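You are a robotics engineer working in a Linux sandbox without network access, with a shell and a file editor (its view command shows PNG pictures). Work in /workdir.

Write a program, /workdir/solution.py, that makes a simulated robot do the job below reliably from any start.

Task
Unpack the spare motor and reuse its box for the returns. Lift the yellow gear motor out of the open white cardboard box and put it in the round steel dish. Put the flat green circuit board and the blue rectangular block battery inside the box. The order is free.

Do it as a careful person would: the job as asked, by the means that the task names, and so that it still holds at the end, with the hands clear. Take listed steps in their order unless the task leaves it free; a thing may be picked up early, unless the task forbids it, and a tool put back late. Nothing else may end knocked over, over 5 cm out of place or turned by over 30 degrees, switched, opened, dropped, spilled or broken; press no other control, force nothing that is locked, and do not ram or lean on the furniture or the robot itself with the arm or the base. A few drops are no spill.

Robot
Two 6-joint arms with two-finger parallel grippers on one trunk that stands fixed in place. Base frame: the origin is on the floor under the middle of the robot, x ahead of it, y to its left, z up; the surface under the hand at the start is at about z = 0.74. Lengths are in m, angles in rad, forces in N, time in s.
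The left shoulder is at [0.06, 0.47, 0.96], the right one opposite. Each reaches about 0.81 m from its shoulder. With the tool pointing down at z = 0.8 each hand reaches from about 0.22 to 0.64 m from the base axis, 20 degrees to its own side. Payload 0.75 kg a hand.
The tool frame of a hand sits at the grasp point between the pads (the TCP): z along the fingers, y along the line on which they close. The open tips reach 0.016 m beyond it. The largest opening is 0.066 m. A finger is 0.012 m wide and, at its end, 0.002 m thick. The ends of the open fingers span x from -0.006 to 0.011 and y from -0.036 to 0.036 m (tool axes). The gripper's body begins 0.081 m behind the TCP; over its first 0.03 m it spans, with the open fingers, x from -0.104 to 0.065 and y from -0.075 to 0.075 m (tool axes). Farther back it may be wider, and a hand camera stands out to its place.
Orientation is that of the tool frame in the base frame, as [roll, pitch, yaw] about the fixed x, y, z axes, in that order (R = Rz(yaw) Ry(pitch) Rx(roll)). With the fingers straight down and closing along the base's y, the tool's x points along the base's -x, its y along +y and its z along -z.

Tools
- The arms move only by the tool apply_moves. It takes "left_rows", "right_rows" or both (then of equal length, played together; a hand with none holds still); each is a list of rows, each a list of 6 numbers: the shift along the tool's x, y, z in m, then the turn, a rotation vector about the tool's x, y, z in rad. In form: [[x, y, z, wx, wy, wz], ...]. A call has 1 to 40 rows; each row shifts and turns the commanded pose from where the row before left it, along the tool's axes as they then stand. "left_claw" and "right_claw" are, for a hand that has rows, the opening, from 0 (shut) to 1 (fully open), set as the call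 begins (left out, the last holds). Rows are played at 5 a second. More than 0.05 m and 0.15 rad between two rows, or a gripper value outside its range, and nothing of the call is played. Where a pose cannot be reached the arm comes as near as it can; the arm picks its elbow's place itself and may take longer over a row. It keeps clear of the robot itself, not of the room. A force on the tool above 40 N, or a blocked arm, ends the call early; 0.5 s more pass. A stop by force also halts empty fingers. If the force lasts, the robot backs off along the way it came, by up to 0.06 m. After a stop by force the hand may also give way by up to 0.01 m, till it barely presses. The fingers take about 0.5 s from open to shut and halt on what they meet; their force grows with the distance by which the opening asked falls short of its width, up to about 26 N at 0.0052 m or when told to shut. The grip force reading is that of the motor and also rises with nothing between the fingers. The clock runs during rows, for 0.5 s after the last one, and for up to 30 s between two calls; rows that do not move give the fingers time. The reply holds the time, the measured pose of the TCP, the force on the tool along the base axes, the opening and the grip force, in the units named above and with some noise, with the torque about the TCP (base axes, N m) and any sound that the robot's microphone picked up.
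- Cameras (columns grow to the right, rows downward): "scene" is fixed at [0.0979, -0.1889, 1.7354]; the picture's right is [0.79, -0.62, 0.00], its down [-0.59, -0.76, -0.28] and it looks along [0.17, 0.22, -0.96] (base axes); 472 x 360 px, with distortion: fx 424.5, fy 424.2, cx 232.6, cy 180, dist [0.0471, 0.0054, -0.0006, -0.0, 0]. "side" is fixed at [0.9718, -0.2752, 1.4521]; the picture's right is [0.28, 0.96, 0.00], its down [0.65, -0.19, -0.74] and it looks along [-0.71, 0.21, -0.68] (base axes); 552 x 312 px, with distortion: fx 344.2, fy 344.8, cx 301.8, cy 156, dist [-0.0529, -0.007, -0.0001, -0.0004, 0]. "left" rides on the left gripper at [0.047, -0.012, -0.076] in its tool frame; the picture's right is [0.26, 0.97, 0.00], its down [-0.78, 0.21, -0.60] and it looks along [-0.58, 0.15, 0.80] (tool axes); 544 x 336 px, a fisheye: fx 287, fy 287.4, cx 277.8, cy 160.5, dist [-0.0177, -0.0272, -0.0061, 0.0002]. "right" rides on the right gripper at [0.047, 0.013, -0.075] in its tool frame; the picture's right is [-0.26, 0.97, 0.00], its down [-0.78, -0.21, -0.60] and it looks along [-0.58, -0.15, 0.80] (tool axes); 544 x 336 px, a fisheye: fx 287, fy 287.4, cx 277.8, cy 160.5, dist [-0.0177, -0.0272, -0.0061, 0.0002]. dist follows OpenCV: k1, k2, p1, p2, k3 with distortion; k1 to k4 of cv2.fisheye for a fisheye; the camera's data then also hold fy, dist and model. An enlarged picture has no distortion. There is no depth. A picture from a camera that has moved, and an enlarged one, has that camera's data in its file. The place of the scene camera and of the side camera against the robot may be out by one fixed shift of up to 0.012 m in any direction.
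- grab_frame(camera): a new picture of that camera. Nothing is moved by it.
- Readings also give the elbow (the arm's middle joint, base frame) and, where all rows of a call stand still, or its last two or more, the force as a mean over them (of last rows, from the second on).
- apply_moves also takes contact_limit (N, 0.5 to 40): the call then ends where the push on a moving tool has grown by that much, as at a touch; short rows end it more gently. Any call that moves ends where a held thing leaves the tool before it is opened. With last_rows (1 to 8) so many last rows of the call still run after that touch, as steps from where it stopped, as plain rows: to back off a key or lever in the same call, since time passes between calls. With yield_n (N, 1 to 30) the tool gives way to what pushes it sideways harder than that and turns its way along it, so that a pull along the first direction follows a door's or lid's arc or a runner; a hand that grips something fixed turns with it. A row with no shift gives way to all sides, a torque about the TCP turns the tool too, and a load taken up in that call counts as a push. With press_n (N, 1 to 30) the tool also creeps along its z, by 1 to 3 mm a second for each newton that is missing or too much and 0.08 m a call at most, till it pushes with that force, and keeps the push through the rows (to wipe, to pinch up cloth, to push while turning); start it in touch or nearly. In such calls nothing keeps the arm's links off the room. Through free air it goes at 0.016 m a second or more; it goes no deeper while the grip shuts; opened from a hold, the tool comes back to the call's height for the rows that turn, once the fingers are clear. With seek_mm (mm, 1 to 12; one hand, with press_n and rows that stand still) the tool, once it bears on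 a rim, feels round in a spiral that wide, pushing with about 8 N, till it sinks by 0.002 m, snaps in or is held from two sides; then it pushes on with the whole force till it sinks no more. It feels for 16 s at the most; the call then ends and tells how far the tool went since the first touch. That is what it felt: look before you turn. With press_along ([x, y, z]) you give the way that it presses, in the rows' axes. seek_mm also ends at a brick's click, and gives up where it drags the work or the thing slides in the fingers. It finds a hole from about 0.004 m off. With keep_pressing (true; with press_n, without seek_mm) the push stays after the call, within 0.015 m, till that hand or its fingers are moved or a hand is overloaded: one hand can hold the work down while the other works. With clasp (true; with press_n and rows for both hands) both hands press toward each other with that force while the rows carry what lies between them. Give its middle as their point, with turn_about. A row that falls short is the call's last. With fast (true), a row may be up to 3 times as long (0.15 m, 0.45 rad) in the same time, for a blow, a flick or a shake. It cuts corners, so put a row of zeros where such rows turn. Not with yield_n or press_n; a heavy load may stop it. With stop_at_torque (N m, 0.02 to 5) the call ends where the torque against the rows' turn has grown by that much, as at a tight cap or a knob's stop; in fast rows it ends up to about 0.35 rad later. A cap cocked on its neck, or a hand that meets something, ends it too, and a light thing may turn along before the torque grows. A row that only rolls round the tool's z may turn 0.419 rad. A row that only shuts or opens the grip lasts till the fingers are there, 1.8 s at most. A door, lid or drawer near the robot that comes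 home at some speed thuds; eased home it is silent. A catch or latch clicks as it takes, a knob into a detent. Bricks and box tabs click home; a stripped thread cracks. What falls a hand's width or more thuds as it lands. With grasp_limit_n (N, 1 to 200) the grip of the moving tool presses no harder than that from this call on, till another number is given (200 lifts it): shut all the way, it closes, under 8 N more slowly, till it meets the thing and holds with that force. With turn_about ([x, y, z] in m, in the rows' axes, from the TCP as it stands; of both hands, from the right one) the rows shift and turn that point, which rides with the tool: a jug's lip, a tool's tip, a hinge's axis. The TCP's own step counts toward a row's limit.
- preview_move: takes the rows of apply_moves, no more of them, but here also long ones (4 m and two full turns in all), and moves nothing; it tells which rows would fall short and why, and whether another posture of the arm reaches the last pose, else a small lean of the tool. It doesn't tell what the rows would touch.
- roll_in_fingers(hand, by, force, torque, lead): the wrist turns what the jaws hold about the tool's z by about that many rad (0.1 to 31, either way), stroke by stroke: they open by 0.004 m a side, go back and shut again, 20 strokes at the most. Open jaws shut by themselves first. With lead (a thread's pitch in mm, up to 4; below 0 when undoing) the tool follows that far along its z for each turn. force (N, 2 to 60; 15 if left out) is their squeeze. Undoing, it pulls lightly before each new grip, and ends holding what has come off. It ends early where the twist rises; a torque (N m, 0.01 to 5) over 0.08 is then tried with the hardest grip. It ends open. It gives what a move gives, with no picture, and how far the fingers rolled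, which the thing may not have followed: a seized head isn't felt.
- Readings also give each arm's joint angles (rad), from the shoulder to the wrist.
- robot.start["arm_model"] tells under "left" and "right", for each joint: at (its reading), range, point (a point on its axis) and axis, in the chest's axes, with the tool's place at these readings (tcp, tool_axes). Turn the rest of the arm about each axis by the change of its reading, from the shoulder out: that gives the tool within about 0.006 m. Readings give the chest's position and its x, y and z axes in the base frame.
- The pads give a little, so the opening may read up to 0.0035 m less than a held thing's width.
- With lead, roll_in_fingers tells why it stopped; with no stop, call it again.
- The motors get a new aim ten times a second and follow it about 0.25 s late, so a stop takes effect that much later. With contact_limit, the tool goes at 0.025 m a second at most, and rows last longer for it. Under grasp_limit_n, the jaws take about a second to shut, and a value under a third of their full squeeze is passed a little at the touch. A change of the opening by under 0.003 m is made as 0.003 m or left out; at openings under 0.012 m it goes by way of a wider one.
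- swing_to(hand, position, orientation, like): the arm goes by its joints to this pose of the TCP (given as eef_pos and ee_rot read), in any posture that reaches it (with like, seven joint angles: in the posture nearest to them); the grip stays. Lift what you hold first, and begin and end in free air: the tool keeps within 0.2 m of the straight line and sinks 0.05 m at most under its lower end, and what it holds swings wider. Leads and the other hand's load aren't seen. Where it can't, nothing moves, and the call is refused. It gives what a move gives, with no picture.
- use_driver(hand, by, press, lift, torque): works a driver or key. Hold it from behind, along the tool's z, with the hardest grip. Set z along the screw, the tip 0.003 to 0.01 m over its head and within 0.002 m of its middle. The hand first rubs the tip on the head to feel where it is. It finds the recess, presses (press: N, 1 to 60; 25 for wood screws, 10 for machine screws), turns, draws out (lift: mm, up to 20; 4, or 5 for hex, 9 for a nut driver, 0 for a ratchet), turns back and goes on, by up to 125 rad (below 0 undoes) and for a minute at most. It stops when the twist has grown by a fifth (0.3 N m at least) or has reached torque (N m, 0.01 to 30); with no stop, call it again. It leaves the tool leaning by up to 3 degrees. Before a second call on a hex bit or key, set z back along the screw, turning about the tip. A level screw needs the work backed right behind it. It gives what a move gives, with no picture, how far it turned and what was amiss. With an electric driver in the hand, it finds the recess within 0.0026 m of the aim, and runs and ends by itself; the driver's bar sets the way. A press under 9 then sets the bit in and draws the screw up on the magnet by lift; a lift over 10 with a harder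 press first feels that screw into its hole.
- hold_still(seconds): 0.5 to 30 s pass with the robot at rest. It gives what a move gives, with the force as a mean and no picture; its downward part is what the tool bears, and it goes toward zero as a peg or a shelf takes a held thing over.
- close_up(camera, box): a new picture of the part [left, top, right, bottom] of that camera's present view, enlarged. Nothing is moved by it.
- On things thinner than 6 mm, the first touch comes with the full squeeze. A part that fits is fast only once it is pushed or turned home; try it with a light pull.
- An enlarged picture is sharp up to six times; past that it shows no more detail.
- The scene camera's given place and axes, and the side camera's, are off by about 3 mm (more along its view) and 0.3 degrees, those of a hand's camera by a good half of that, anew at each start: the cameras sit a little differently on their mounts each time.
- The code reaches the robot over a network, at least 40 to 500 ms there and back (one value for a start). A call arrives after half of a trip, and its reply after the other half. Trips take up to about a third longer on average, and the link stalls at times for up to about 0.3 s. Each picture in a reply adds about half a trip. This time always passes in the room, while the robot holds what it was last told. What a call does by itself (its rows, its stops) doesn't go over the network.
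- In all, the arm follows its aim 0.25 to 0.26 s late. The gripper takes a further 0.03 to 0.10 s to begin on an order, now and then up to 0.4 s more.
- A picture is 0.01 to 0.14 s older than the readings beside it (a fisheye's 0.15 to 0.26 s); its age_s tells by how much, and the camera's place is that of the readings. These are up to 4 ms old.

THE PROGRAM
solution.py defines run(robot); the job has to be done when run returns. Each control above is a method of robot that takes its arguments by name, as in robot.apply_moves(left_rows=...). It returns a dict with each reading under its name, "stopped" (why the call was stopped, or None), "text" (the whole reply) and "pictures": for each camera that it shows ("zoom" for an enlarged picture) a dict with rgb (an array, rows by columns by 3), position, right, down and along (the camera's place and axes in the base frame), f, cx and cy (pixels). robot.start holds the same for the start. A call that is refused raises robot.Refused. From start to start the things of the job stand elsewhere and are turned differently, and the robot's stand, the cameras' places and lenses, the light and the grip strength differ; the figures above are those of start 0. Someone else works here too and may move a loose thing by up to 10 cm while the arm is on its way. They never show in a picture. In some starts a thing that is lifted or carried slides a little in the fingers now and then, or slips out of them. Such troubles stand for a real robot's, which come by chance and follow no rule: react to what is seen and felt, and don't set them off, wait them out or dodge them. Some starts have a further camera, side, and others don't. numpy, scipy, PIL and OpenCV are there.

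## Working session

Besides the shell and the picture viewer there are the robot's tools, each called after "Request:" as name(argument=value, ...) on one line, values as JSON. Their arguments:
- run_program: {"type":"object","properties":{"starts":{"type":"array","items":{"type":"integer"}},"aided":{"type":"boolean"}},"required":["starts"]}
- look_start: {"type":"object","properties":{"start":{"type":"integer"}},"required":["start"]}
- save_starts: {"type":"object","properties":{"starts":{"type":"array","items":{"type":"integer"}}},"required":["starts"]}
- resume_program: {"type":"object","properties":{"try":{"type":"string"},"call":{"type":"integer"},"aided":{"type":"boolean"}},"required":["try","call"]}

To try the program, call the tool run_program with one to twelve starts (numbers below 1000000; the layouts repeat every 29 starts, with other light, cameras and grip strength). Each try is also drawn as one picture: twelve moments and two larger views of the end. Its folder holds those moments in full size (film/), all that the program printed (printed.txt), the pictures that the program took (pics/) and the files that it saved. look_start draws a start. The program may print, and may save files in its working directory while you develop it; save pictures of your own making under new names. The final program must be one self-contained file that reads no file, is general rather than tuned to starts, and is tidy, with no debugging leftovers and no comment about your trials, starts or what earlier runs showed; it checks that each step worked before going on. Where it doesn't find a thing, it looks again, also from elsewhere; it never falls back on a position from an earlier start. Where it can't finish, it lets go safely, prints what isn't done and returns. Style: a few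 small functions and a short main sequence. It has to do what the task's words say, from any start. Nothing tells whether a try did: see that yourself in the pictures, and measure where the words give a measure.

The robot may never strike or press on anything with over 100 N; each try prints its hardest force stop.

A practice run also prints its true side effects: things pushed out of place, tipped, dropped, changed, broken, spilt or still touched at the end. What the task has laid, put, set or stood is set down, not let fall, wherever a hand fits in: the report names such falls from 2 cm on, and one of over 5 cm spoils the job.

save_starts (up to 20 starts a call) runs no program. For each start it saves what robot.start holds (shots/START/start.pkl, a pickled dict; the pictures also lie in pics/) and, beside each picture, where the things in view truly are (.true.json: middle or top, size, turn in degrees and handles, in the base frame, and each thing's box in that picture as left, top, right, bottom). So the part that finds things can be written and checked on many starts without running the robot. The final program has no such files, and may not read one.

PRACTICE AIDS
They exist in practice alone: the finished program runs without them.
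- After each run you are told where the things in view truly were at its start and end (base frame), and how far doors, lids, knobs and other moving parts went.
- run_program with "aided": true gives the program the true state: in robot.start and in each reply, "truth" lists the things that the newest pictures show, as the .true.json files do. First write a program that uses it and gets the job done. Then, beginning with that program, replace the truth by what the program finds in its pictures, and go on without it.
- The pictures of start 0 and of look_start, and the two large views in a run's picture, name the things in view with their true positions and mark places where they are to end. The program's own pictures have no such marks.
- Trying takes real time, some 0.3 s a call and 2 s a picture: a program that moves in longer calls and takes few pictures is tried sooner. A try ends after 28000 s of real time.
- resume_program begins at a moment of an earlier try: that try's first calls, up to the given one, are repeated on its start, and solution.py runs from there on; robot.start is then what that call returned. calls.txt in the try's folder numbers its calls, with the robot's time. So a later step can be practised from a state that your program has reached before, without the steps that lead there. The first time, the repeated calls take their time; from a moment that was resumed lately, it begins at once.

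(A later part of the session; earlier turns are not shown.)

```bash
cd /workdir/dev && cat p1_see.py p2_find.py
```

```text
import copy

import cv2
import numpy as np
from scipy.ndimage import map_coordinates
from scipy.spatial.transform import Rotation

TABLE = 0.74
AREA = np.array([[0.10, -0.62], [0.80, 0.62]])  # the part of the bench that is mapped
CELL = 0.001                                    # side of a map cell
UP = np.array([0.0, 0.0, 1.0])
RANDOM = np.random.default_rng(0)


# ---------------------------------------------------------------- geometry

def frame(position=(0, 0, 0), turn=(0, 0, 0)):
    """A pose as a 4x4 matrix, from a position and a rotation vector (or stacks of them)."""
    position, turn = np.broadcast_arrays(np.asarray(position, float), np.asarray(turn, float))
    pose = np.zeros(position.shape[:-1] + (4, 4))
    pose[..., :3, :3] = Rotation.from_rotvec(turn.copy()).as_matrix()
    pose[..., :3, 3] = position
    pose[..., 3, 3] = 1
    return pose


def apply(pose, points):
    return points @ np.swapaxes(pose[..., :3, :3], -1, -2) + pose[..., None, :3, 3]


def turn_of(matrix):
    return Rotation.from_matrix(matrix[:3, :3]).as_rotvec()


def nudged(pose, twist):
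    """The pose shifted and turned about its own origin, both along the base's axes."""
    moved = frame(turn=twist[3:]) @ pose
    moved[:3, 3] = pose[:3, 3] + twist[:3]
    return moved


def twist_between(a, b):
    return np.r_[b[:3, 3] - a[:3, 3], turn_of(b[:3, :3] @ a[:3, :3].T)]


def unit(vectors):
    return vectors / (np.linalg.norm(vectors, axis=-1, keepdims=True) + 1e-12)


def heading(vector):
    return np.arctan2(vector[..., 1], vector[..., 0])


def wrap(angle, period=2 * np.pi):
    return (angle + period / 2) % period - period / 2


def hand_pose(position, yaw, tilt=0.0, roll=0.0):
    """Fingers down, the camera looking toward yaw, the tips tilted that way and rolled sideways."""
    roll, tilt, yaw = (np.multiply.outer(angle, axis) for angle, axis in zip((roll, np.pi - tilt, yaw), np.eye(3)))
    return frame(position, yaw) @ frame(turn=tilt) @ frame(turn=roll)


def block(size, middle=(0, 0, 0)):
    signs = np.array([[x, y, z] for x in (-1, 1) for y in (-1, 1) for z in (-1, 1)])
    return signs * np.asarray(size) / 2 + middle


def finger(width, side):
    """Points on the edges of one finger, in the tool frame."""
    sections = ((0.016, -0.005, 0.009, 0.002), (-0.006, -0.013, 0.017, 0.012), (-0.028, -0.020, 0.024, 0.022),
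                (-0.045, -0.026, 0.029, 0.026), (-0.058, -0.026, 0.029, 0.026), (-0.072, -0.026, 0.029, 0.026))
    return np.array([[x, side * (width / 2 + y), z]
                     for z, low, high, thick in sections for x in (low, high) for y in (0, thick)])


# ---------------------------------------------------------------- pictures

def blur(image, sigma):
    return cv2.GaussianBlur(image, (0, 0), sigma)


def local_mean(image, weights, sigma):
    return blur(image * weights, sigma) / (blur(weights, sigma) + 0.01)


def ramp(values, low, high):
    return np.clip((values - low) / (high - low), 0, 1)


class View:
    """A picture without distortion, with the camera's pose and colours measured against the wood."""

    def __init__(self, rgb, seen, lens, pose):
        self.rgb, self.seen, self.lens, self.pose = rgb, seen.astype(np.float32), lens, pose
        log = np.log(blur(rgb.astype(np.float32), 0.7) + 6)
        red, blue, light = log[..., 0] - log[..., 1], log[..., 2] - log[..., 1], log[..., 1]
        wood = seen & (abs(red - 0.25) < 0.2) & (abs(blue + 0.45) < 0.25) & (light > 4.2)
        if wood.sum() < 500:
            usual = (0.21, -0.35, 5.0)
        else:
            usual = [np.median(channel[wood]) for channel in (red, blue, light)]
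        self.red, self.blue, self.light = red - usual[0], blue - usual[1], light - usual[2]
        self.wood = ramp(np.hypot(self.red / 1.5, self.blue), 0.17, 0.11) * ramp(self.light, -1.3, -1.0)

    def project(self, points):
        local = (points - self.pose[:3, 3]) @ self.pose[:3, :3]
        return self.lens[0] * local[..., :2] / np.maximum(local[..., 2:], 0.003) + self.lens[1:]

    def sample(self, image, points):
        pixels = self.project(points)
        return map_coordinates(image, [pixels[..., 1], pixels[..., 0]], order=1)

    def plan(self, image, z=TABLE, low=AREA[0], high=AREA[1], cell=CELL):
        """The image as it falls on the level z; rows run along x, columns along y."""
        x, y = (np.arange(round((b - a) / cell)) * cell + a for a, b in zip(low, high))
        points = np.stack(np.broadcast_arrays(x[:, None], y, z), -1)
        pixels = np.clip(self.project(points), -9, 9999).astype(np.float32)
        return cv2.remap(image.astype(np.float32), pixels[..., 0], pixels[..., 1], cv2.INTER_LINEAR)

    def masked(self, points, inside=False, margin=7):
        """The view without what lies behind the solid with these corners, or with that alone."""
        hull = cv2.convexHull(np.clip(self.project(points), -9999, 9999).astype(np.int32))
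        mask = cv2.fillConvexPoly(np.full_like(self.seen, not inside), hull, int(inside))
        view = copy.copy(self)
        view.seen = self.seen * cv2.polylines(mask, [hull], True, 0, 2 * margin)
        return view


def camera_pose(picture):
    axes = np.c_[picture["right"], picture["down"], picture["along"]]
    return frame(picture["position"], Rotation.from_matrix(axes).as_rotvec())


def fisheye_view(picture):
    lens = np.array([picture["f"], 340.0, 240.0])
    source = np.array([[picture["f"], 0, picture["cx"]], [0, picture["fy"], picture["cy"]], [0, 0, 1]])
    target = np.array([[lens[0], 0, lens[1]], [0, lens[0], lens[2]], [0, 0, 1]])
    u, v = cv2.fisheye.initUndistortRectifyMap(source, np.array(picture["dist"], float), np.eye(3),
                                               target, (680, 480), cv2.CV_32FC1)
    rows, columns = picture["rgb"].shape[:2]
    seen = (u > 2) & (u < columns - 3) & (v > 2) & (v < rows - 3) & (np.hypot(u - picture["cx"], v - picture["cy"]) < 272)
    rgb = cv2.remap(picture["rgb"], u, v, cv2.INTER_CUBIC, borderMode=cv2.BORDER_REPLICATE)
    return View(rgb, seen, lens, camera_pose(picture))


def scene_view(robot):
    """A sharp picture of the bench, joined from close-ups of the scene camera."""
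    whole = robot.start["pictures"]["scene"]
    rows, columns = whole["rgb"].shape[:2]
    pose = camera_pose(whole)
    parts = int(np.ceil(1050 * (pose[2, 3] - TABLE) / whole["f"]))
    lens = np.array([whole["f"], whole["cx"], whole["cy"]]) * parts
    size = (columns * parts, rows * parts)
    local = (np.mgrid[0.22:0.69:0.02, -0.48:0.53:0.02, TABLE:1:1].reshape(3, -1).T - pose[:3, 3]) @ pose[:3, :3]
    wanted = (lens[0] * local[:, :2] / local[:, 2:] + lens[1:]) // (columns, rows)
    rgb, seen = np.zeros(size[::-1] + (3,), np.uint8), np.zeros(size[::-1], bool)
    for i, j in np.unique(wanted[((wanted >= 0) & (wanted < parts)).all(1)], axis=0):
        box = np.array([i * columns, j * rows, (i + 1) * columns, (j + 1) * rows]) / parts + (-4, -3, 4, 3)
        box = np.clip(box, 0, (columns, rows) * 2).astype(int)
        tile = robot.close_up(camera="scene", box=box.tolist())["pictures"]["zoom"]
        scale = lens[0] / tile["f"]
        warp = np.array([[scale, 0, lens[1] - scale * tile["cx"]], [0, scale, lens[2] - scale * tile["cy"]]])
        inside = cv2.warpAffine(np.ones(tile["rgb"].shape[:2], np.float32), warp, size) > 0.999
        rgb[inside] = cv2.warpAffine(tile["rgb"], warp, size)[inside]
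        seen |= inside
    return View(rgb, seen, lens, pose)


# ---------------------------------------------------------------- where a hand camera truly is

def grain(view, low=AREA[0], high=AREA[1]):
    """The wood's grain in plan, at an even contrast, and where there is any."""
    light = view.plan(view.light + view.blue / 2, TABLE, low, high)
    bare = (view.plan(view.wood * view.seen, TABLE, low, high) > 0.3) & (blur(abs(light - blur(light, 2.5)), 1) < 0.07)
    bare = cv2.erode(bare.astype(np.float32), np.ones((5, 5)))
    fine = (light - blur(light * bare, 2.5) / (blur(bare, 2.5) + 1e-4)) * bare
    fine /= np.sqrt(blur(fine * fine, 8) / (blur(bare, 8) + 1e-3)) + 0.003
    return np.clip(fine, -2.5, 2.5), bare


def match_grain(view, table, search, half, stride):
    """Places where patches of the view's grain seem to lie, and how far off the table's map has them."""
    height = view.pose[2, 3] - TABLE
    middle = (view.pose[:2, 3] + 0.6 * height * view.pose[:2, 2] - AREA[0]) / CELL
    span = min(1.5 * height + 0.05, 0.3) / CELL
    low, high = (np.clip(middle + s, search, np.array(table.shape) - search).astype(int) for s in (-span, span))
    found = []
    if min(high - low) > 2 * half:
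        fine, bare = grain(view, AREA[0] + low * CELL, AREA[0] + high * CELL)
        for i in range(half, fine.shape[0] - half, stride):
            for j in range(half, fine.shape[1] - half, stride):
                patch = np.s_[i - half:i + half + 1, j - half:j + half + 1]
                if bare[patch].mean() < 0.6:
                    continue
                (x, y), wide = low + (i, j), half + search
                fit = cv2.matchTemplate(table[x - wide:x + wide + 1, y - wide:y + wide + 1], fine[patch], cv2.TM_CCORR)
                a, b = np.unravel_index(fit.argmax(), fit.shape)
                strong = fit[a, b] > 0.25 * np.sqrt((fine[patch] ** 2).sum() * fine[patch].size)
                if strong and min(a, b) > 0 and max(a, b) < 2 * search:
                    found.append([x, y, a - search + vertex(fit[a - 1:a + 2, b]), b - search + vertex(fit[a, b - 1:b + 2])])
    found = np.reshape(found, (-1, 4)) * CELL
    return np.c_[found[:, :2] + AREA[0], np.full(len(found), TABLE)], found[:, 2:]


def vertex(three):
    return (three[0] - three[2]) / (2 * (three[0] + three[2] - 2 * three[1]) - 1e-9)


def solve_camera(pose, places, shifts, tolerance):
    """The camera pose that explains most of the shifts, their number, and the pose's information matrix."""
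    if len(places) < 8:
        return pose, 0, None
    rays = places - pose[:3, 3]
    moves = [np.broadcast_to(axis, rays.shape) for axis in np.eye(3)] + [np.cross(axis, rays) for axis in np.eye(3)]
    slopes = np.stack([move[:, :2] - rays[:, :2] * move[:, 2:] / rays[:, 2:] for move in moves], -1)
    prior = np.diag([0.08] * 3 + [0.012] * 3) ** 2
    picks = RANDOM.integers(len(places), size=(600, 3))
    a, b = slopes[picks].reshape(-1, 6, 6).transpose(0, 2, 1), shifts[picks].reshape(-1, 6, 1)
    guesses = np.linalg.solve(a @ a.transpose(0, 2, 1) + prior, a @ b)[..., 0]
    misses = np.linalg.norm(np.einsum("nij,kj->kni", slopes, guesses) - shifts, axis=2)
    twist = guesses[np.maximum(0, tolerance - misses).sum(1).argmax()]
    for _ in range(6):
        weights = np.maximum(0, 1 - ((slopes @ twist - shifts) ** 2).sum(1) / tolerance ** 2)
        a = (slopes * weights[:, None, None]).reshape(-1, 6)
        twist = np.linalg.solve(a.T @ a + prior / 10, a.T @ (shifts * weights[:, None]).ravel())
    return nudged(pose, twist), int((weights > 0).sum()), (a.T @ a + prior / 10) / 0.0015 ** 2


def register(view, table, roughly_known):
    """Corrects the view's pose by the wood's grain. Returns how sure that is, or None if it failed."""
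    expected, tries = view.pose, []
    for yaw in (0,) if roughly_known else (0, 0.08, -0.08):
        view.pose = nudged(expected, np.r_[0, 0, 0, UP * yaw])
        matches = match_grain(view, table, 14 if roughly_known else 50, 18, 16)
        tries.append(solve_camera(view.pose, *matches, 0.004))
    view.pose = max(tries, key=lambda result: result[1])[0]
    for search, tolerance in ((9, 0.002), (4, 0.0012)):
        places, shifts = match_grain(view, table, search, 14, 9)
        view.pose, count, information = solve_camera(view.pose, places, shifts, tolerance)
    if count < max(30, 0.5 * len(places)):
        view.pose = expected
        return None
    return information


# ---------------------------------------------------------------- finding the things

def green(view):
    return ramp(view.red, -0.35, -0.6) * ramp(view.blue, 0.25, 0.1)


def blue(view):
    return ramp(view.blue - view.red, 0.68, 0.88) * ramp(view.blue, 0.35, 0.5)


def yellow(view):
    """Smooth yellow. Glare bleaches the motor and the wood alike, so it is measured against the wood nearby."""
    depth = local_mean(view.blue, view.wood * view.seen, 25) - view.blue
    hue = ramp(depth - 1.3 * np.minimum(view.red, 0), 0.18, 0.32)
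    hue *= ramp(depth, 0.02, 0.1) * ramp(view.red, -0.35, -0.25) * ramp(view.light, -1.3, -1.0)
    speckle = local_mean(abs(view.light - blur(view.light, 1.5)), cv2.erode(hue, np.ones((3, 3))), 10)
    return hue * ramp(speckle, 0.08, 0.055)


def pale(view):
    return (1 - view.wood) * ramp(view.light, -1.1, -0.8)


def not_wood(view):
    return 1 - view.wood


class Thing:
    """A thing of the job. Its pose is that of the middle of its foot, with x along its length."""

    def __init__(self, name, colour, least, sizes, legs=0.0, bite=0.0, floor=0.0, wall=0.0):
        self.name, self.colour = name, colour
        self.least = least            # the score from which a fit counts
        self.sizes = np.array(sizes)  # of its coloured part, one for each way in which it can lie
        self.legs = legs              # how high that part is above its foot
        self.bite = bite              # how high above its foot the fingertips take it, at the least
        self.floor, self.wall = floor, wall
        self.size, self.pose, self.holder = self.sizes[0], None, None
        self.missed_at = []           # places where a hand camera has failed to see it

    def corners(self, margin=0.0, size=None):
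        size = self.size if size is None else size
        if self is not DISH:
            return block(size + 2 * margin, UP * (self.legs + size[2] / 2))
        angles = np.linspace(0, 2 * np.pi, 14, endpoint=False)
        return np.c_[np.cos(angles), np.sin(angles), 0 * angles] * (size[0] / 2 + margin) + UP * self.legs

    def bulk(self):
        """The corners of all of it."""
        corners = self.corners() * ((1.55, 1.1, 1.2) if self is MOTOR else 1)
        return np.r_[corners, corners * (0.85, 0.85, 0)]

    def distance(self, place):
        """How far the place is from where the thing was last seen, if it was."""
        return 0 if self.pose is None else np.linalg.norm(place[:2] - self.pose[:2, 3])

    def misses(self, pose):
        return sum(np.linalg.norm(place - pose[:3, 3]) < 0.01 for place in self.missed_at)

    def rim(self):
        corners = self.corners()
        return apply(self.pose, corners[corners[:, 2] > corners[:, 2].max() - 0.001])

    def inside(self, points):
        """How far within its outline the points lie, seen from above, and how far under its top."""
        local, most = apply(np.linalg.inv(self.pose), points), self.bulk().max(0)
        if self is DISH:
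            return most[0] - np.hypot(local[..., 0], local[..., 1]), most[2] - local[..., 2]
        return (most - abs(local))[..., :2].min(-1), most[2] - local[..., 2]


BOX = Thing("box", pale, 0.68, [(0.110, 0.090, 0.097)], floor=0.014, wall=0.002)
DISH = Thing("dish", not_wood, 0.4, [(0.153, 0.153, 0.0)], legs=0.041, floor=0.014, wall=0.02)
BOARD = Thing("circuit board", green, 0.56, [(0.070, 0.050, 0.0016)], legs=0.008, bite=-0.002)
MOTOR = Thing("motor", yellow, 0.38, [(0.049, 0.0225, 0.019)], bite=0.005)
BATTERY = Thing("battery", blue, 0.62, [(0.0265, 0.0175, 0.046), (0.046, 0.0265, 0.0175), (0.046, 0.0175, 0.0265)], bite=0.004)
THINGS = (BOX, DISH, BOARD, MOTOR, BATTERY)
JOBS = {MOTOR: DISH, BOARD: BOX, BATTERY: BOX}


def climb(score, start, spread, rounds=9, count=160):
    """The best parameters near start, by a narrowing random search, and their score."""
    best, spread = np.array(start, float), np.array(spread, float)
    for _ in range(rounds):
        trials = best + RANDOM.normal(size=(count, len(best))) * spread * (np.arange(count) > 0)[:, None]
        values = score(trials)
        order = np.argsort(values)[::-1]
        best, spread = trials[order[0]], np.minimum(0.3 * spread + 0.6 * trials[order[:12]].std(0), 0.75 * spread)
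    return best, values[order[0]]


def within_outline(view, row_sums, corners):
    """The sums of some images within the outlines of a stack of solids, and the outlines' areas."""
    pixels = view.project(corners)
    top, tall = pixels[..., 1].min(1), np.ptp(pixels[..., 1], axis=1)
    rows = top[:, None] + tall[:, None] * (np.arange(24) + 0.5) / 24
    a, b = (pixels[:, None, index] for index in np.triu_indices(pixels.shape[1], 1))
    part = (rows[..., None] - a[..., 1]) / (b[..., 1] - a[..., 1] + 1e-9)
    columns, crossing = a[..., 0] + part * (b[..., 0] - a[..., 0]), (part >= 0) & (part <= 1)
    left, right = np.where(crossing, columns, 1e9).min(2), np.where(crossing, columns, -1e9).max(2)
    ends = [[rows, np.clip(side - 0.5, 0, view.seen.shape[1] - 1)] for side in (left, right)]
    sums = [map_coordinates(s, ends[1], order=1) - map_coordinates(s, ends[0], order=1) for s in row_sums]
    return np.array([values.mean(1) * tall for values in sums + [right - left]])


def patches(view, thing):
    """Where the thing's colour is seen, with the gaps of print and wires closed."""
    radius = int(view.lens[0] * 0.005 / (view.pose[2, 3] - TABLE)) + 1
    kernel = cv2.getStructuringElement(cv2.MORPH_ELLIPSE, (2 * radius + 1, 2 * radius + 1))
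    return cv2.morphologyEx((thing.colour(view) * view.seen).astype(np.float32), cv2.MORPH_CLOSE, kernel) * view.seen


def outline_score(view, thing, colour, on_wood):
    """A function that tells for a stack of poses how well the colour fills the thing's outline and no more."""
    solid = on_wood * not_wood(view) * view.seen
    filling = np.maximum(colour, solid) if thing is BATTERY else colour  # much of the battery is label
    images = (colour, filling, np.maximum(filling, 0.3 * solid), view.seen)
    row_sums = [np.cumsum(image, axis=1, dtype=float) for image in images]

    def score(poses, size):
        inner, outer = (within_outline(view, row_sums, apply(poses, thing.corners(m, size))) for m in (0, 0.005))
        coloured, filled, _, seen, area = inner
        _, _, spilt, ring_seen, ring = np.maximum(outer - inner, 0)
        inside = np.minimum(coloured / (0.15 * seen + 1), 1) * filled / (0.8 * seen + 0.2 * area + 1)
        return inside - (1.5 * spilt + 0.15 * (ring - ring_seen)) / (0.8 * ring_seen + 0.2 * ring + 1)
    return score


def standing(params, level):
    x, y, yaw = np.moveaxis(params, -1, 0)
    return frame(np.stack([x, y, 0 * x + level], -1), np.multiply.outer(yaw, UP))


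def blobs(view, thing, colour, level):
    """Places in plan where a patch of the thing's size stands out, the clearest first."""
    cell = 0.003
    image = view.plan(blur(colour, 1.0), level + thing.legs + thing.size[2] / 2, cell=cell)
    sigma = thing.sizes[0, :2].mean() / 3.3 / cell
    peaks = blur(image, sigma) - blur(image, 2 * sigma)
    cells = np.argwhere((peaks > 0.04) & (peaks == cv2.dilate(peaks, np.ones((9, 9)))))
    return cells[np.argsort(-peaks[tuple(cells.T)])] * cell + AREA[0]


def outline_fits(view, thing, holder, colour):
    """Scores, poses and sizes with which the thing's outline fits the colour, on the table or in the holder."""
    level = TABLE + (holder.floor if holder else 0)
    score, fits = outline_score(view, thing, colour, holder is None), []
    for place in [place for place in blobs(view, thing, colour, level) if thing.distance(place) < 0.13][:6]:
        for size in thing.sizes:
            def at(params):
                return score(standing(params, level), size)
            yaws = (0,) if thing is DISH else np.arange(4) * np.pi / 4
            params, value = max((climb(at, [*place, yaw], [size[0] / 7, size[0] / 7, 0.3], 4, 60) for yaw in yaws),
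                                key=lambda fit: fit[1])
            if value > 0.15:
                params, value = climb(at, params, [0.002, 0.002, 0.08], 7, 80)
                fits.append((value + 0.15 * bool(holder), standing(params, level), size, holder))
    return fits


def rim_score(view, thing):
    """A function that tells for a stack of poses how clearly the rim of the box or the dish shows there."""
    if thing is BOX:
        along = np.linspace(-0.92, 0.92, 16)
        shape = np.concatenate([np.c_[along, 0 * along + side, 0 * along][:, axes]
                               for side in (-1, 1) for axes in ([0, 1, 2], [1, 0, 2])])
        points, outward = shape * (BOX.size / 2 - 0.001) + UP * BOX.size[2], 0.0028 * np.fix(shape)
    else:
        shape = Rotation.from_rotvec(np.outer(np.arange(64) * np.pi / 32, UP)).apply([1, 0, 0])
        points, outward = shape * 0.074 + UP * DISH.legs, 0.003 * shape
    tone = view.light - 2 * view.blue * (thing is DISH)

    def score(poses):
        def at(image, offset):
            return view.sample(image, apply(poses, points + offset))
        inner, outer = at(tone, -outward), at(tone, outward)
        if thing is BOX:  # a thin bright line
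            line = np.maximum(at(tone, -outward / 4), at(tone, outward / 4))
            paler = np.maximum(at(view.blue, -outward / 4) - at(view.blue, outward), 0)
            clear = np.tanh((line - np.maximum(inner, outer - paler)) / 0.12) * ramp(line, -0.7, -0.2)
        else:             # more of a step across it than along it
            beside = at(tone, np.cross(UP, 2 * outward) - outward)
            clear = np.tanh(abs(outer - inner) / 0.35) - np.tanh(abs(beside - inner) / 0.35)
        seen = at(view.seen, -outward) * at(view.seen, outward)
        return (clear * seen * (1 - at(view.wood, -outward))).sum(1) / (0.75 * seen.sum(1) + 0.25 * len(shape))
    return score


def fit_rim(view, thing, pose, turns, spread, count):
    score, start = rim_score(view, thing), np.r_[pose[:2, 3], heading(pose[:3, 0])]

    def at(params):
        return score(standing(params, TABLE)) - 0.002 * (((params - start)[:, :2] / spread) ** 2).sum(1)
    params, value = max((climb(at, start + (0, 0, turn), [spread, spread, 13 * spread], 9, count) for turn in turns),
                        key=lambda fit: fit[1])
    return value, standing(params, TABLE)


def motor_middle(view, gearbox):
    """Where to grasp the motor: beside its plug, toward the end that the red wire runs to."""
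    spots = np.mgrid[-0.045:0.046:0.0015, -0.016:0.017:0.0015, 0.019:1:1].reshape(3, -1).T
    wire = view.sample(ramp(view.red, 0.3, 0.6) * view.seen, apply(gearbox, spots))
    return gearbox @ frame((0.017 * np.tanh(6 * wire @ np.clip(spots[:, 0] / 0.015, -1, 1) / (wire.sum() + 2)), 0, 0))


def all_fits(view, thing):
    fits = []
    for holder in (BOX, DISH):
        if holder.pose is not None and thing not in (BOX, holder):
            if thing is not DISH:
                within = view.masked(holder.rim(), inside=True, margin=2)
                fits += outline_fits(within, thing, holder, patches(within, thing))
            view = view.masked(apply(holder.pose, holder.corners()), margin=2)
    colour = patches(view, thing)
    fits += outline_fits(view, thing, None, colour)
    if thing not in JOBS:
        turns = np.arange(8 if thing is BOX else 2) * np.pi / 2
        return [fit_rim(view, thing, fit[1], turns, 0.011, 300) + fit[2:] for fit in fits]
    if thing.pose is not None and thing.holder is None and thing is not MOTOR:  # glare may have bleached it
        expected = view.masked(apply(thing.pose, thing.corners(0.007)), inside=True, margin=1)
        fits += outline_fits(view, thing, None, np.maximum(colour, pale(view) * expected.seen))
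    return fits


def locate(view, thing):
    """Sets the thing's pose by this view, and returns whether it shows there."""
    fits = all_fits(view, thing)
    dbg('   locate', thing.name, [(round(f[0], 2), f[1][:2, 3].round(3).tolist(), f[3] and f[3].name) for f in sorted(fits, key=lambda f: -f[0])[:3]])  #D
    if thing.pose is not None:
        fits = [(value + 0.15 * (thing.distance(pose[:2, 3]) < thing.size[0] / 2), pose, *rest) for value, pose, *rest in fits]
    fits = [fit for fit in fits if fit[0] >= thing.least]
    if not fits:
        return False
    _, thing.pose, thing.size, thing.holder = max(fits, key=lambda fit: fit[0] - 0.07 * thing.misses(fit[1]))
    if thing is MOTOR:
        thing.pose = motor_middle(view, thing.pose)
    compare(thing)  #D
    return True


def follow(view, thing):
    """Refines the thing's pose by a hand camera's view, and returns whether it is still about there."""
    if thing in JOBS:
        return locate(view, thing)
    value, pose = fit_rim(view, thing, thing.pose, (0, 0), 0.003, 250)
    dbg('   rim', thing.name, round(value, 2), (twist_between(thing.pose, pose) * [1e3, 1e3, 0, 0, 0, 57.3])[[0, 1, 5]].round(1))  #D
    shifts = np.mgrid[-0.1:0.1:0.0025, -0.1:0.1:0.0025, 0:1].reshape(3, -1).T
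    elsewhere = rim_score(view, thing)(frame(shifts[np.linalg.norm(shifts, axis=1) > 0.009]) @ pose).max()
    dbg('      elsewhere', round(elsewhere, 2))  #D
    if value > max(0.2, elsewhere - 0.03):
        thing.pose = pose
    compare(thing)  #D
    return thing.pose is pose or thing.misses(thing.pose) > 0  # a survey since has found it in the same place


def shows_inside(view, thing, holder):
    """Whether a good part of the thing's colour shows within the holder's rim."""
    view = view.masked(holder.rim(), inside=True, margin=2)
    area = view.plan(thing.colour(view) * view.seen, TABLE + 0.02).sum() * CELL ** 2
    dbg('   inside', thing.name, round(area / np.prod(thing.sizes[0, :2]), 2))  #D
    return area > 0.15 * np.prod(thing.sizes[0, :2])
```

```bash
cd /workdir/dev && cat rec.py drop.py ed.py ev.py; ./mk.sh p4_plan.py p5_act.py; ls /workdir; ls /workdir/tries | tail -20
```

```text
# ---- development recorder
import pickle as _pk, time as _tm
np.set_printoptions(precision=4, suppress=True, linewidth=170)
_LOG = []; _F = None
def dbg(*a):
    a = [str(x).replace('np.float64', '').replace('np.', '') for x in a]
    global _F
    _F = _F or open('dbg.txt', 'w'); print(*a, file=_F); _F.flush()
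class _Rec:
    def __init__(s, r): s.r = r; s.start = r.start; s.Refused = r.Refused; _LOG.append(('start', {}, r.start))
    def __getattr__(s, n):
        def f(**k):
            out = getattr(s.r, n)(**k); _LOG.append((n, k, out))
            odd = [l for l in out['text'].split('\n') if n == 'apply_moves' and not l.startswith(('left_', 'right_', 't:', 'chest', 'left joints', 'right joints'))]
            if odd or out['stopped']: dbg('  call', len(_LOG) - 1, out['stopped'], odd)
            return out
        return f
_NAMES = {'box': 'spares box', 'dish': 'steel parts dish', 'circuit board': 'blinker kit board', 'motor': 'gear motor', 'battery': 'block battery'}
def _truth(name):
    tr = _LOG[-1][2].get('truth') or []
    if isinstance(tr, dict): tr = tr.get('things', [])
    return next((t for t in tr if t['name'] == _NAMES[name]), None)
def compare(thing):
    t = next((x for n, k, o in _LOG[:-10:-1] for x in (o.get('truth') or []) if x['name'] == _NAMES[thing.name]), None)
    if t and thing.pose is not None:
        dbg('      err', thing.name, ((thing.pose[:2, 3] - t['centre'][:2]) * 1e3).round(1), round(np.degrees(wrap(heading(thing.pose[:3, 0]) - np.radians(t['yaw']), np.pi / 2))), 'true', t['centre'], t['yaw'], t['tilt'])
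_run = run
def run(robot):
    t = _tm.time()
    try: _run(_Rec(robot))
    finally:
        dbg('real time', round(_tm.time() - t), 'calls', len(_LOG)); _pk.dump(_LOG, open('log.pkl', 'wb'))


# ---- development: lets each thing go once on its way, to try the recovery
_dropped, _deliver = set(), deliver
def deliver(bench, arm):
    thing = arm.load
    if thing not in _dropped:
        _dropped.add(thing)
        part = (0.5, 0.0, 0.25)[int(bench.robot.start['left_eef_pos'][0] * 1e4 + len(_dropped)) % 3] if thing is not MOTOR else 0.55
        goal = arm.pose.copy(); goal[:2, 3] += part * (JOBS[thing].pose[:2, 3] - goal[:2, 3])
        arm.move(arm.leaning(goal)); arm.load = None
        arm.grip(arm.width + 0.006); arm.grip(0)
        dbg('DROPPED', thing.name, _truth(thing.name))
        raise Trouble('test drop')
    return _deliver(bench, arm)
def sub(f,a,b):
    s=open(f).read(); assert s.count(a)==1,(f,s.count(a),a); open(f,'w').write(s.replace(a,b))
def cut(f,a,b,new):
    s=open(f).read(); i=s.index(a); j=s.index(b,i) if b else len(s); open(f,'w').write(s[:i]+new+s[j:])
"""events of aided runs: slides in the fingers, things moved by others"""
import sys,pickle,glob,numpy as np
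from scipy.spatial.transform import Rotation as R
N={'gear motor':'motor','blinker kit board':'board','block battery':'batt','spares box':'box','steel parts dish':'dish'}
import builtins
def print(*a):
    global NL; NL+=1
    if NL<16 or "END" in a[0]: builtins.print(*a)
for d in sorted(glob.glob('../runs/'+sys.argv[1]+'*')):
    NL=0; L=pickle.load(open(d+'/log.pkl','rb')); print(d.split('/')[-1],len(L)); last={}; held=None; line=''
    for i,(n,k,o) in enumerate(L):
        tr={N[t['name']]:t for t in o.get('truth',[]) if t['name'] in N}
        if 't' not in o: continue
        side='left' if 'left_rows' in k else 'right'
        p=np.array(o[side+'_eef_pos']); Rm=R.from_euler('xyz',o[side+'_ee_rot']).as_matrix(); w=o[side+'_grip_width']; f=o[side+'_finger_force']
        now=min((m for m in('motor','board','batt') if m in tr and (f>8 or m==held and k.get(side+'_claw') is None) and w>.008 and np.linalg.norm(tr[m]['centre']-p)<.05),key=lambda m:np.linalg.norm(tr[m]['centre']-p),default=None)
        if now:
            rel=Rm.T@(np.array(tr[now]['centre'])-p)*1e3
            if now!=held: line='  hold %s@%d w%.1f f%.0f rel%s:'%(now,i,w*1e3,f,rel.round(0)); r0=rel; t0=o['t']
            elif np.linalg.norm((rel-r0)*(.5,.5,1))>1.8: line+=' %d:%s t%s'%(i,rel.round(0),tr[now].get('tilt')); r0=rel
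        elif held: print(line,'end %d %.0fs'%(i,o['t']-t0),'SLIP' if w<.008 or o['stopped'] else '')
        for m,t in tr.items():
            if m in last and m not in(now,held):
                dd=np.linalg.norm(np.array(t['centre'])-last[m][0]['centre']); dy=(t.get('yaw',0)-last[m][0].get('yaw',0)+180)%360-180
                if dd>.004 or abs(dy)>6: print('  moved',m,'calls',last[m][1],i,'by %.0fmm %.0fdeg'%(dd*1e3,dy),'to',t['centre'],t.get('tilt'),'hand %.0f>%.0fmm'%(last[m][2]*1e3,np.linalg.norm(p-last[m][0]['centre'])*1e3))
            last[m]=(t,i,np.linalg.norm(p-t['centre']))
        held=now
    print('  END',{m:(t[0]['centre'],t[0].get('tilt')) for m,t in last.items()})
dev
pics
runs
shots
solution.py
start0ls: cannot access '/workdir/tries': No such file or directory
```

```bash
cd /workdir/runs; ls | tail -20; ls 024_start80; grep -n "TROUBLE\|gripped\|DROPPED\|err motor\|ways\|grasp" 024_start80/dbg.txt | head -60
```

```text
022_start25
022_start4
023_start59
023_start61
023_start66
023_start70
023_start71
023_start72
023_start73
023_start74
023_start81
023_start84
023_start85
023_start86
024_start60
024_start64
024_start78
024_start80
024_start82
024_start84
calls.txt
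dbg.txt
film
film.png
log.pkl
pics
printed.txt
solution.py
10:      err motor [-12.4   3.2] -6 true [0.294, 0.183, 0.766] -29.0 0
26:ways motor [((0.2), 'left', 0), ((0.4), 'left', 0), ((37.8), 'right', 0)]
34:      err motor [-5.  11.4] -3 true [0.294, 0.183, 0.766] -29.0 0
35:  grasp 0.2 [-0.0025  0.      0.0212]
42:      err motor [-4.4 13.5] -2 true [0.294, 0.183, 0.766] -29.0 0
43:  grasp 0.2 [-0.0025  0.      0.0212]
54:  gripped motor 0.0215
58:TROUBLE 42 the motor slipped out of the fingers
67:      err motor [-13.3   9.4] -3 true [0.305, 0.169, 0.761] -119.0 153
68:ways motor [((4.6), 'left', 0), ((5.4), 'left', 0)]
75:      err motor [-12.   10.8] 0 true [0.305, 0.169, 0.761] -119.0 153
76:  grasp 4.1 [0.002  0.0015 0.0219]
83:      err motor [-9.5 11. ] 8 true [0.305, 0.169, 0.761] -119.0 153
84:  grasp 4.0 [0.0033 0.0013 0.0222]
94:TROUBLE 67 stopped in row 2 (left hand): the force on the tool passed its limit at 40 N (the readings are from after the stop); the commanded pose is now the measured one
153:TROUBLE 93 the box can't be found
205:TROUBLE 115 the box can't be found
257:TROUBLE 137 the box can't be found
309:TROUBLE 159 the box can't be found
361:TROUBLE 181 the box can't be found
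374:      err motor [33.  60.7] 5 true [0.315, 0.298, 0.898] -41.0 156
401:TROUBLE 203 the box can't be found
414:      err motor [32.  57.1] 3 true [0.317, 0.298, 0.896] -40.0 157
441:TROUBLE 225 the box can't be found
472:      err motor [14.6 21.7] -10 true [0.255, 0.442, 0.858] -80.0 158
487:TROUBLE 247 the box can't be found
525:TROUBLE 269 the box can't be found
563:TROUBLE 291 the box can't be found
601:TROUBLE 313 the box can't be found
639:TROUBLE 335 the box can't be found
677:TROUBLE 357 the box can't be found
715:TROUBLE 379 the box can't be found
754:TROUBLE 401 the box can't be found
793:TROUBLE 421 the box can't be found
832:TROUBLE 443 the box can't be found
871:TROUBLE 465 the box can't be found
910:TROUBLE 485 the box can't be found
949:TROUBLE 505 the box can't be found
988:TROUBLE 527 the box can't be found
1027:TROUBLE 547 the box can't be found
1066:TROUBLE 569 the box can't be found
1105:TROUBLE 589 the box can't be found
1144:TROUBLE 609 the box can't be found
1183:TROUBLE 631 the box can't be found
1222:TROUBLE 651 the box can't be found
1261:TROUBLE 673 the box can't be found
1300:TROUBLE 695 the box can't be found
1339:TROUBLE 715 the box can't be found
1378:TROUBLE 737 the box can't be found
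```

```bash
cd /workdir/runs; sed -n 26,100p 024_start80/dbg.txt; ls 024_start80/pics | head -80 | tr '\n' ' '; cat ../dev/pics.py
```

```text
ways motor [((0.2), 'left', 0), ((0.4), 'left', 0), ((37.8), 'right', 0)]
      22 right to [ 0.25 -0.47  1.08] miss [-0.4  0.7 -7.1  0.5  1.1 -0.3] [3.8, 1.6, -6.4] 0.0661 0.374
      23 left to [0.285 0.192 0.903] miss [-1.6  5.5  5.5  0.7 -0.9  0.3] [-6.0, 9.7, 2.4] 0.0661 0.396
   look 24 left True [ 0.1  0.3  0.2  0.  -0.  -0. ]
   rim box 0.86 [-1.3  0.1  0.5]
      elsewhere 0.43
      err box [-8.1  4. ] 1 true [0.293, 0.186, 0.788] -29.0 0
   locate motor [((0.99), [0.28, 0.18], 'box')]
      err motor [-5.  11.4] -3 true [0.294, 0.183, 0.766] -29.0 0
  grasp 0.2 [-0.0025  0.      0.0212]
      25 left to [0.293 0.201 0.881] miss [ 1.8 -6.1  3.1 -0.3 -0.5 -0.5] [0.4, -3.1, 7.2] 0.0661 0.387
   look 26 left True [ 0.  -0.3  0.1 -0.1 -0.  -0. ]
   rim box 0.83 [ 0.5  0.5 -0.9]
      elsewhere 0.5
      err box [-7.6  4.5] 0 true [0.293, 0.186, 0.788] -29.0 0
   locate motor [((0.78), [0.281, 0.182], 'box')]
      err motor [-4.4 13.5] -2 true [0.294, 0.183, 0.766] -29.0 0
  grasp 0.2 [-0.0025  0.      0.0212]
      28 left to [0.286 0.191 0.878] miss [ 3.2  0.7  1.9 -0.2 -0.3  0. ] [1.2, 0.3, 5.3] 0.0429 0.389
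      29 left to [0.286 0.191 0.867] miss [-0.6  1.1  0.5  0.3  0.2 -0. ] [2.9, -1.5, 6.7] 0.0429 0.386
      30 left to [0.287 0.191 0.855] miss [-0.3 -0.  -0.9 -0.2  0.   0.4] [1.9, -1.8, 6.9] 0.0429 0.383
      31 left to [0.287 0.192 0.842] miss [-0.8 -0.7  2.  -0.1  0.1  0.1] [1.6, -2.8, 6.4] 0.0429 0.38
      32 left to [0.287 0.192 0.829] miss [-0.2 -0.4 -0.8 -0.   0.1 -0.1] [2.5, -3.7, 6.5] 0.0429 0.377
      33 left to [0.287 0.193 0.817] miss [ 0.5 -0.5 -0.2  0.1  0.1 -0. ] [0.4, -1.7, 6.5] 0.0429 0.375
      34 left to [0.288 0.193 0.804] miss [ 0.3 -0.6 -0.2  0.1  0.1 -0.3] [1.1, -3.1, 7.2] 0.0429 0.373
      35 left to [0.288 0.194 0.792] miss [-0.7  0.1 -0.3  0.1  0.  -0. ] [1.4, -2.3, 7.1] 0.0429 0.371
      36 left to [0.288 0.194 0.779] miss [-0.4  0.3 -1.2 -0.3 -0.2 -0.1] [1.9, -4.0, 6.2] 0.0429 0.37
      37 left to [0.288 0.194 0.775] miss [-2.1  1.7 -1.   0.2  0.1  0.1] [-5.4, 4.9, 5.0] 0.0429 0.37
  gripped motor 0.0215
      40 left to [0.287 0.196 0.799] miss [-0.3  0.9 -0.9 -0.  -0.1  0. ] [-1.8, 1.4, -11.2] 0.0215 0.37
      41 left to [0.286 0.195 0.837] miss [ 0.6  1.9 -0.5 -0.1  0.3  0.1] [0.1, 0.8, -10.1] 0.0168 0.377
  call 42 stopped in row 1 (left hand): the held thing left the tool; the commanded pose is now the measured one ['stopped in row 1 (left hand): the held thing left the tool; the commanded pose is now the measured one']
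TROUBLE 42 the motor slipped out of the fingers
      45 left to [0.287 0.196 0.868] miss [-1.6  1.7 -2.7  0.2 -0.   0.1] [0.9, 0.8, -10.0] 0.04 0.384
      46 left to [0.287 0.195 0.878] miss [ 0.3 -1.   0.4  0.1  0.   0.2] [-0.1, 1.2, -10.8] 0.04 0.387
      47 left to [0.25 0.47 1.08] miss [ 1.3  3.6 -3.1 -2.   0.1 -0.4] [4.1, -1.0, -6.3] 0.0661 0.374
   locate box [((0.95), [0.286, 0.19], None), ((0.44), [0.549, -0.155], None), ((0.2), [0.682, 0.395], None)]
      err box [-6.8  4.3] 0 true [0.293, 0.186, 0.788] -29.0 0
   locate dish [((0.62), [0.272, 0.46], None), ((0.19), [0.569, -0.172], None), ((0.17), [0.428, -0.405], None)]
      err dish [-8.6  5.1] -16 true [0.281, 0.455, 0.761] 102.0 0
   locate motor [((0.77), [0.304, 0.171], 'box'), ((0.15), [0.603, 0.189], None)]
      err motor [-13.3   9.4] -3 true [0.305, 0.169, 0.761] -119.0 153
ways motor [((4.6), 'left', 0), ((5.4), 'left', 0)]
      54 left to [0.282 0.197 0.906] miss [ 2.1  3.2  7.4  0.7 -0.9  0.4] [-7.5, 10.3, 0.3] 0.0661 0.379
   look 55 left True [-0.8  0.2 -0.2 -0.  -0.   0. ]
   rim box 0.84 [ 1.1  1.8 -0.7]
      elsewhere 0.43
      err box [-5.7  6. ] 0 true [0.293, 0.186, 0.788] -29.0 0
   locate motor [((0.54), [0.308, 0.172], 'box')]
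      err motor [-12.   10.8] 0 true [0.305, 0.169, 0.761] -119.0 153
  grasp 4.1 [0.002  0.0015 0.0219]
      56 left to [0.286 0.194 0.883] miss [ 0.5 -0.1  1.  -0.1 -0.5 -0.3] [-6.6, 6.8, 3.4] 0.0661 0.381
   look 57 left True [ 0.  -0.3  0.   0.  -0.  -0. ]
   rim box 0.8 [-1.1 -0.8  0.9]
      elsewhere 0.34
      err box [-6.8  5.2] 1 true [0.293, 0.186, 0.788] -29.0 0
   locate motor [((0.48), [0.311, 0.174], 'box')]
      err motor [-9.5 11. ] 8 true [0.305, 0.169, 0.761] -119.0 153
  grasp 4.0 [0.0033 0.0013 0.0222]
      59 left to [0.311 0.182 0.878] miss [-1.  -1.4  0.7 -0.  -0.3 -0.2] [-11.5, 10.7, -1.4] 0.0429 0.421
      60 left to [0.31  0.182 0.867] miss [ 1.5 -3.2  3.1 -0.4 -0.3  0.1] [1.2, -1.8, 7.2] 0.0429 0.417
      61 left to [0.308 0.182 0.854] miss [1.4 0.6 0.7 0.  0.2 0.1] [1.6, -3.4, 7.1] 0.0429 0.413
      62 left to [0.307 0.181 0.842] miss [1.5 1.3 0.7 0.1 0.1 0.3] [2.4, -2.1, 6.4] 0.0429 0.41
      63 left to [0.305 0.181 0.83 ] miss [ 0.3 -0.3 -0.9  0.1  0.1  0.1] [2.0, -0.7, 6.7] 0.0429 0.407
      64 left to [0.304 0.181 0.817] miss [-1.  -0.9  0.5 -0.  -0.1  0.1] [3.7, -1.4, 6.8] 0.0429 0.404
      65 left to [0.302 0.181 0.805] miss [ 1.3 -2.7  6.  -0.7 -0.6 -0.5] [4.2, -2.4, 18.1] 0.0415 0.402
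      66 left to [0.301 0.18  0.793] miss [ 4.7 -4.5 15.8 -1.7 -1.3 -0.3] [-3.7, 5.8, 38.1] 0.0394 0.4
  call 67 stopped in row 2 (left hand): the force on the tool passed its limit at 40 N (the readings are from after the stop); the commanded pose is now the measured one ['stops so far: 1, the hardest at 40 N', 'stopped in row 2 (left hand): the force on the tool passed its limit at 40 N (the readings are from after the stop); the commanded pose is now the measured one']
TROUBLE 67 stopped in row 2 (left hand): the force on the tool passed its limit at 40 N (the readings are from after the stop); the commanded pose is now the measured one
  call 68 None ['stops so far: 1, the hardest at 40 N']
  call 69 None ['stops so far: 1, the hardest at 40 N']
      69 left to [0.306 0.176 0.831] miss [-2.3  0.4 -2.5 -0.2  0.2 -0.4] [-1.2, 0.9, -11.1] 0.038 0.403
  call 70 None ['stops so far: 1, the hardest at 40 N']
      70 left to [0.308 0.177 0.856] miss [-0.6 -0.3 -0.2  0.2 -0.2  0.2] [-0.4, 0.1, -11.0] 0.038 0.409
  call 71 None ['stops so far: 1, the hardest at 40 N']
000_left.json 000_left.png 000_right.json 000_right.png 000_scene.json 000_scene.png 000_side.json 000_side.png 004_zoom.json 004_zoom.png 005_zoom.json 005_zoom.png 006_zoom.json 006_zoom.png 007_zoom.json 007_zoom.png 008_zoom.json 008_zoom.png 009_zoom.json 009_zoom.png 012_left.json 012_left.png 015_left.json 015_left.png 017_left.json 017_left.png 021_right.json 021_right.png 024_right.json 024_right.png 026_right.json 026_right.png 030_left.json 030_left.png 033_left.json 033_left.png 059_zoom.json 059_zoom.png 060_zoom.json 060_zoom.png 061_zoom.json 061_zoom.png 062_zoom.json 062_zoom.png 063_zoom.json 063_zoom.png 064_zoom.json 064_zoom.png 067_left.json 067_left.png 069_left.json 069_left.png 088_zoom.json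 088_zoom.png 089_zoom.json 089_zoom.png 090_zoom.json 090_zoom.png 091_zoom.json 091_zoom.png 092_zoom.json 092_zoom.png 093_zoom.json 093_zoom.png 096_left.json 096_left.png 099_left.json 099_left.png 101_left.json 101_left.png 104_left.json 104_left.png 107_right.json 107_right.png 110_right.json 110_right.png 112_right.json 112_right.png 115_zoom.json 115_zoom.png import sys,pickle,glob,cv2,numpy as np
from common import save,grid
L=pickle.load(open(glob.glob(f'../runs/{sys.argv[1]}')[0]+'/log.pkl','rb'))
ids=[int(a) for a in sys.argv[2:]]
ims=[]
for i in ids:
    p=list(L[i][2]['pictures'].values())[0]['rgb'].copy(); cv2.putText(p,str(i),(5,22),0,.7,(255,255,0),2); ims.append(p)
save('h.png',grid(ims,2 if len(ims)<5 else 3))
```

```bash
cd /workdir/dev; python3 pics.py 024_start80 24 26 55 57
```

```text
(no output)
```

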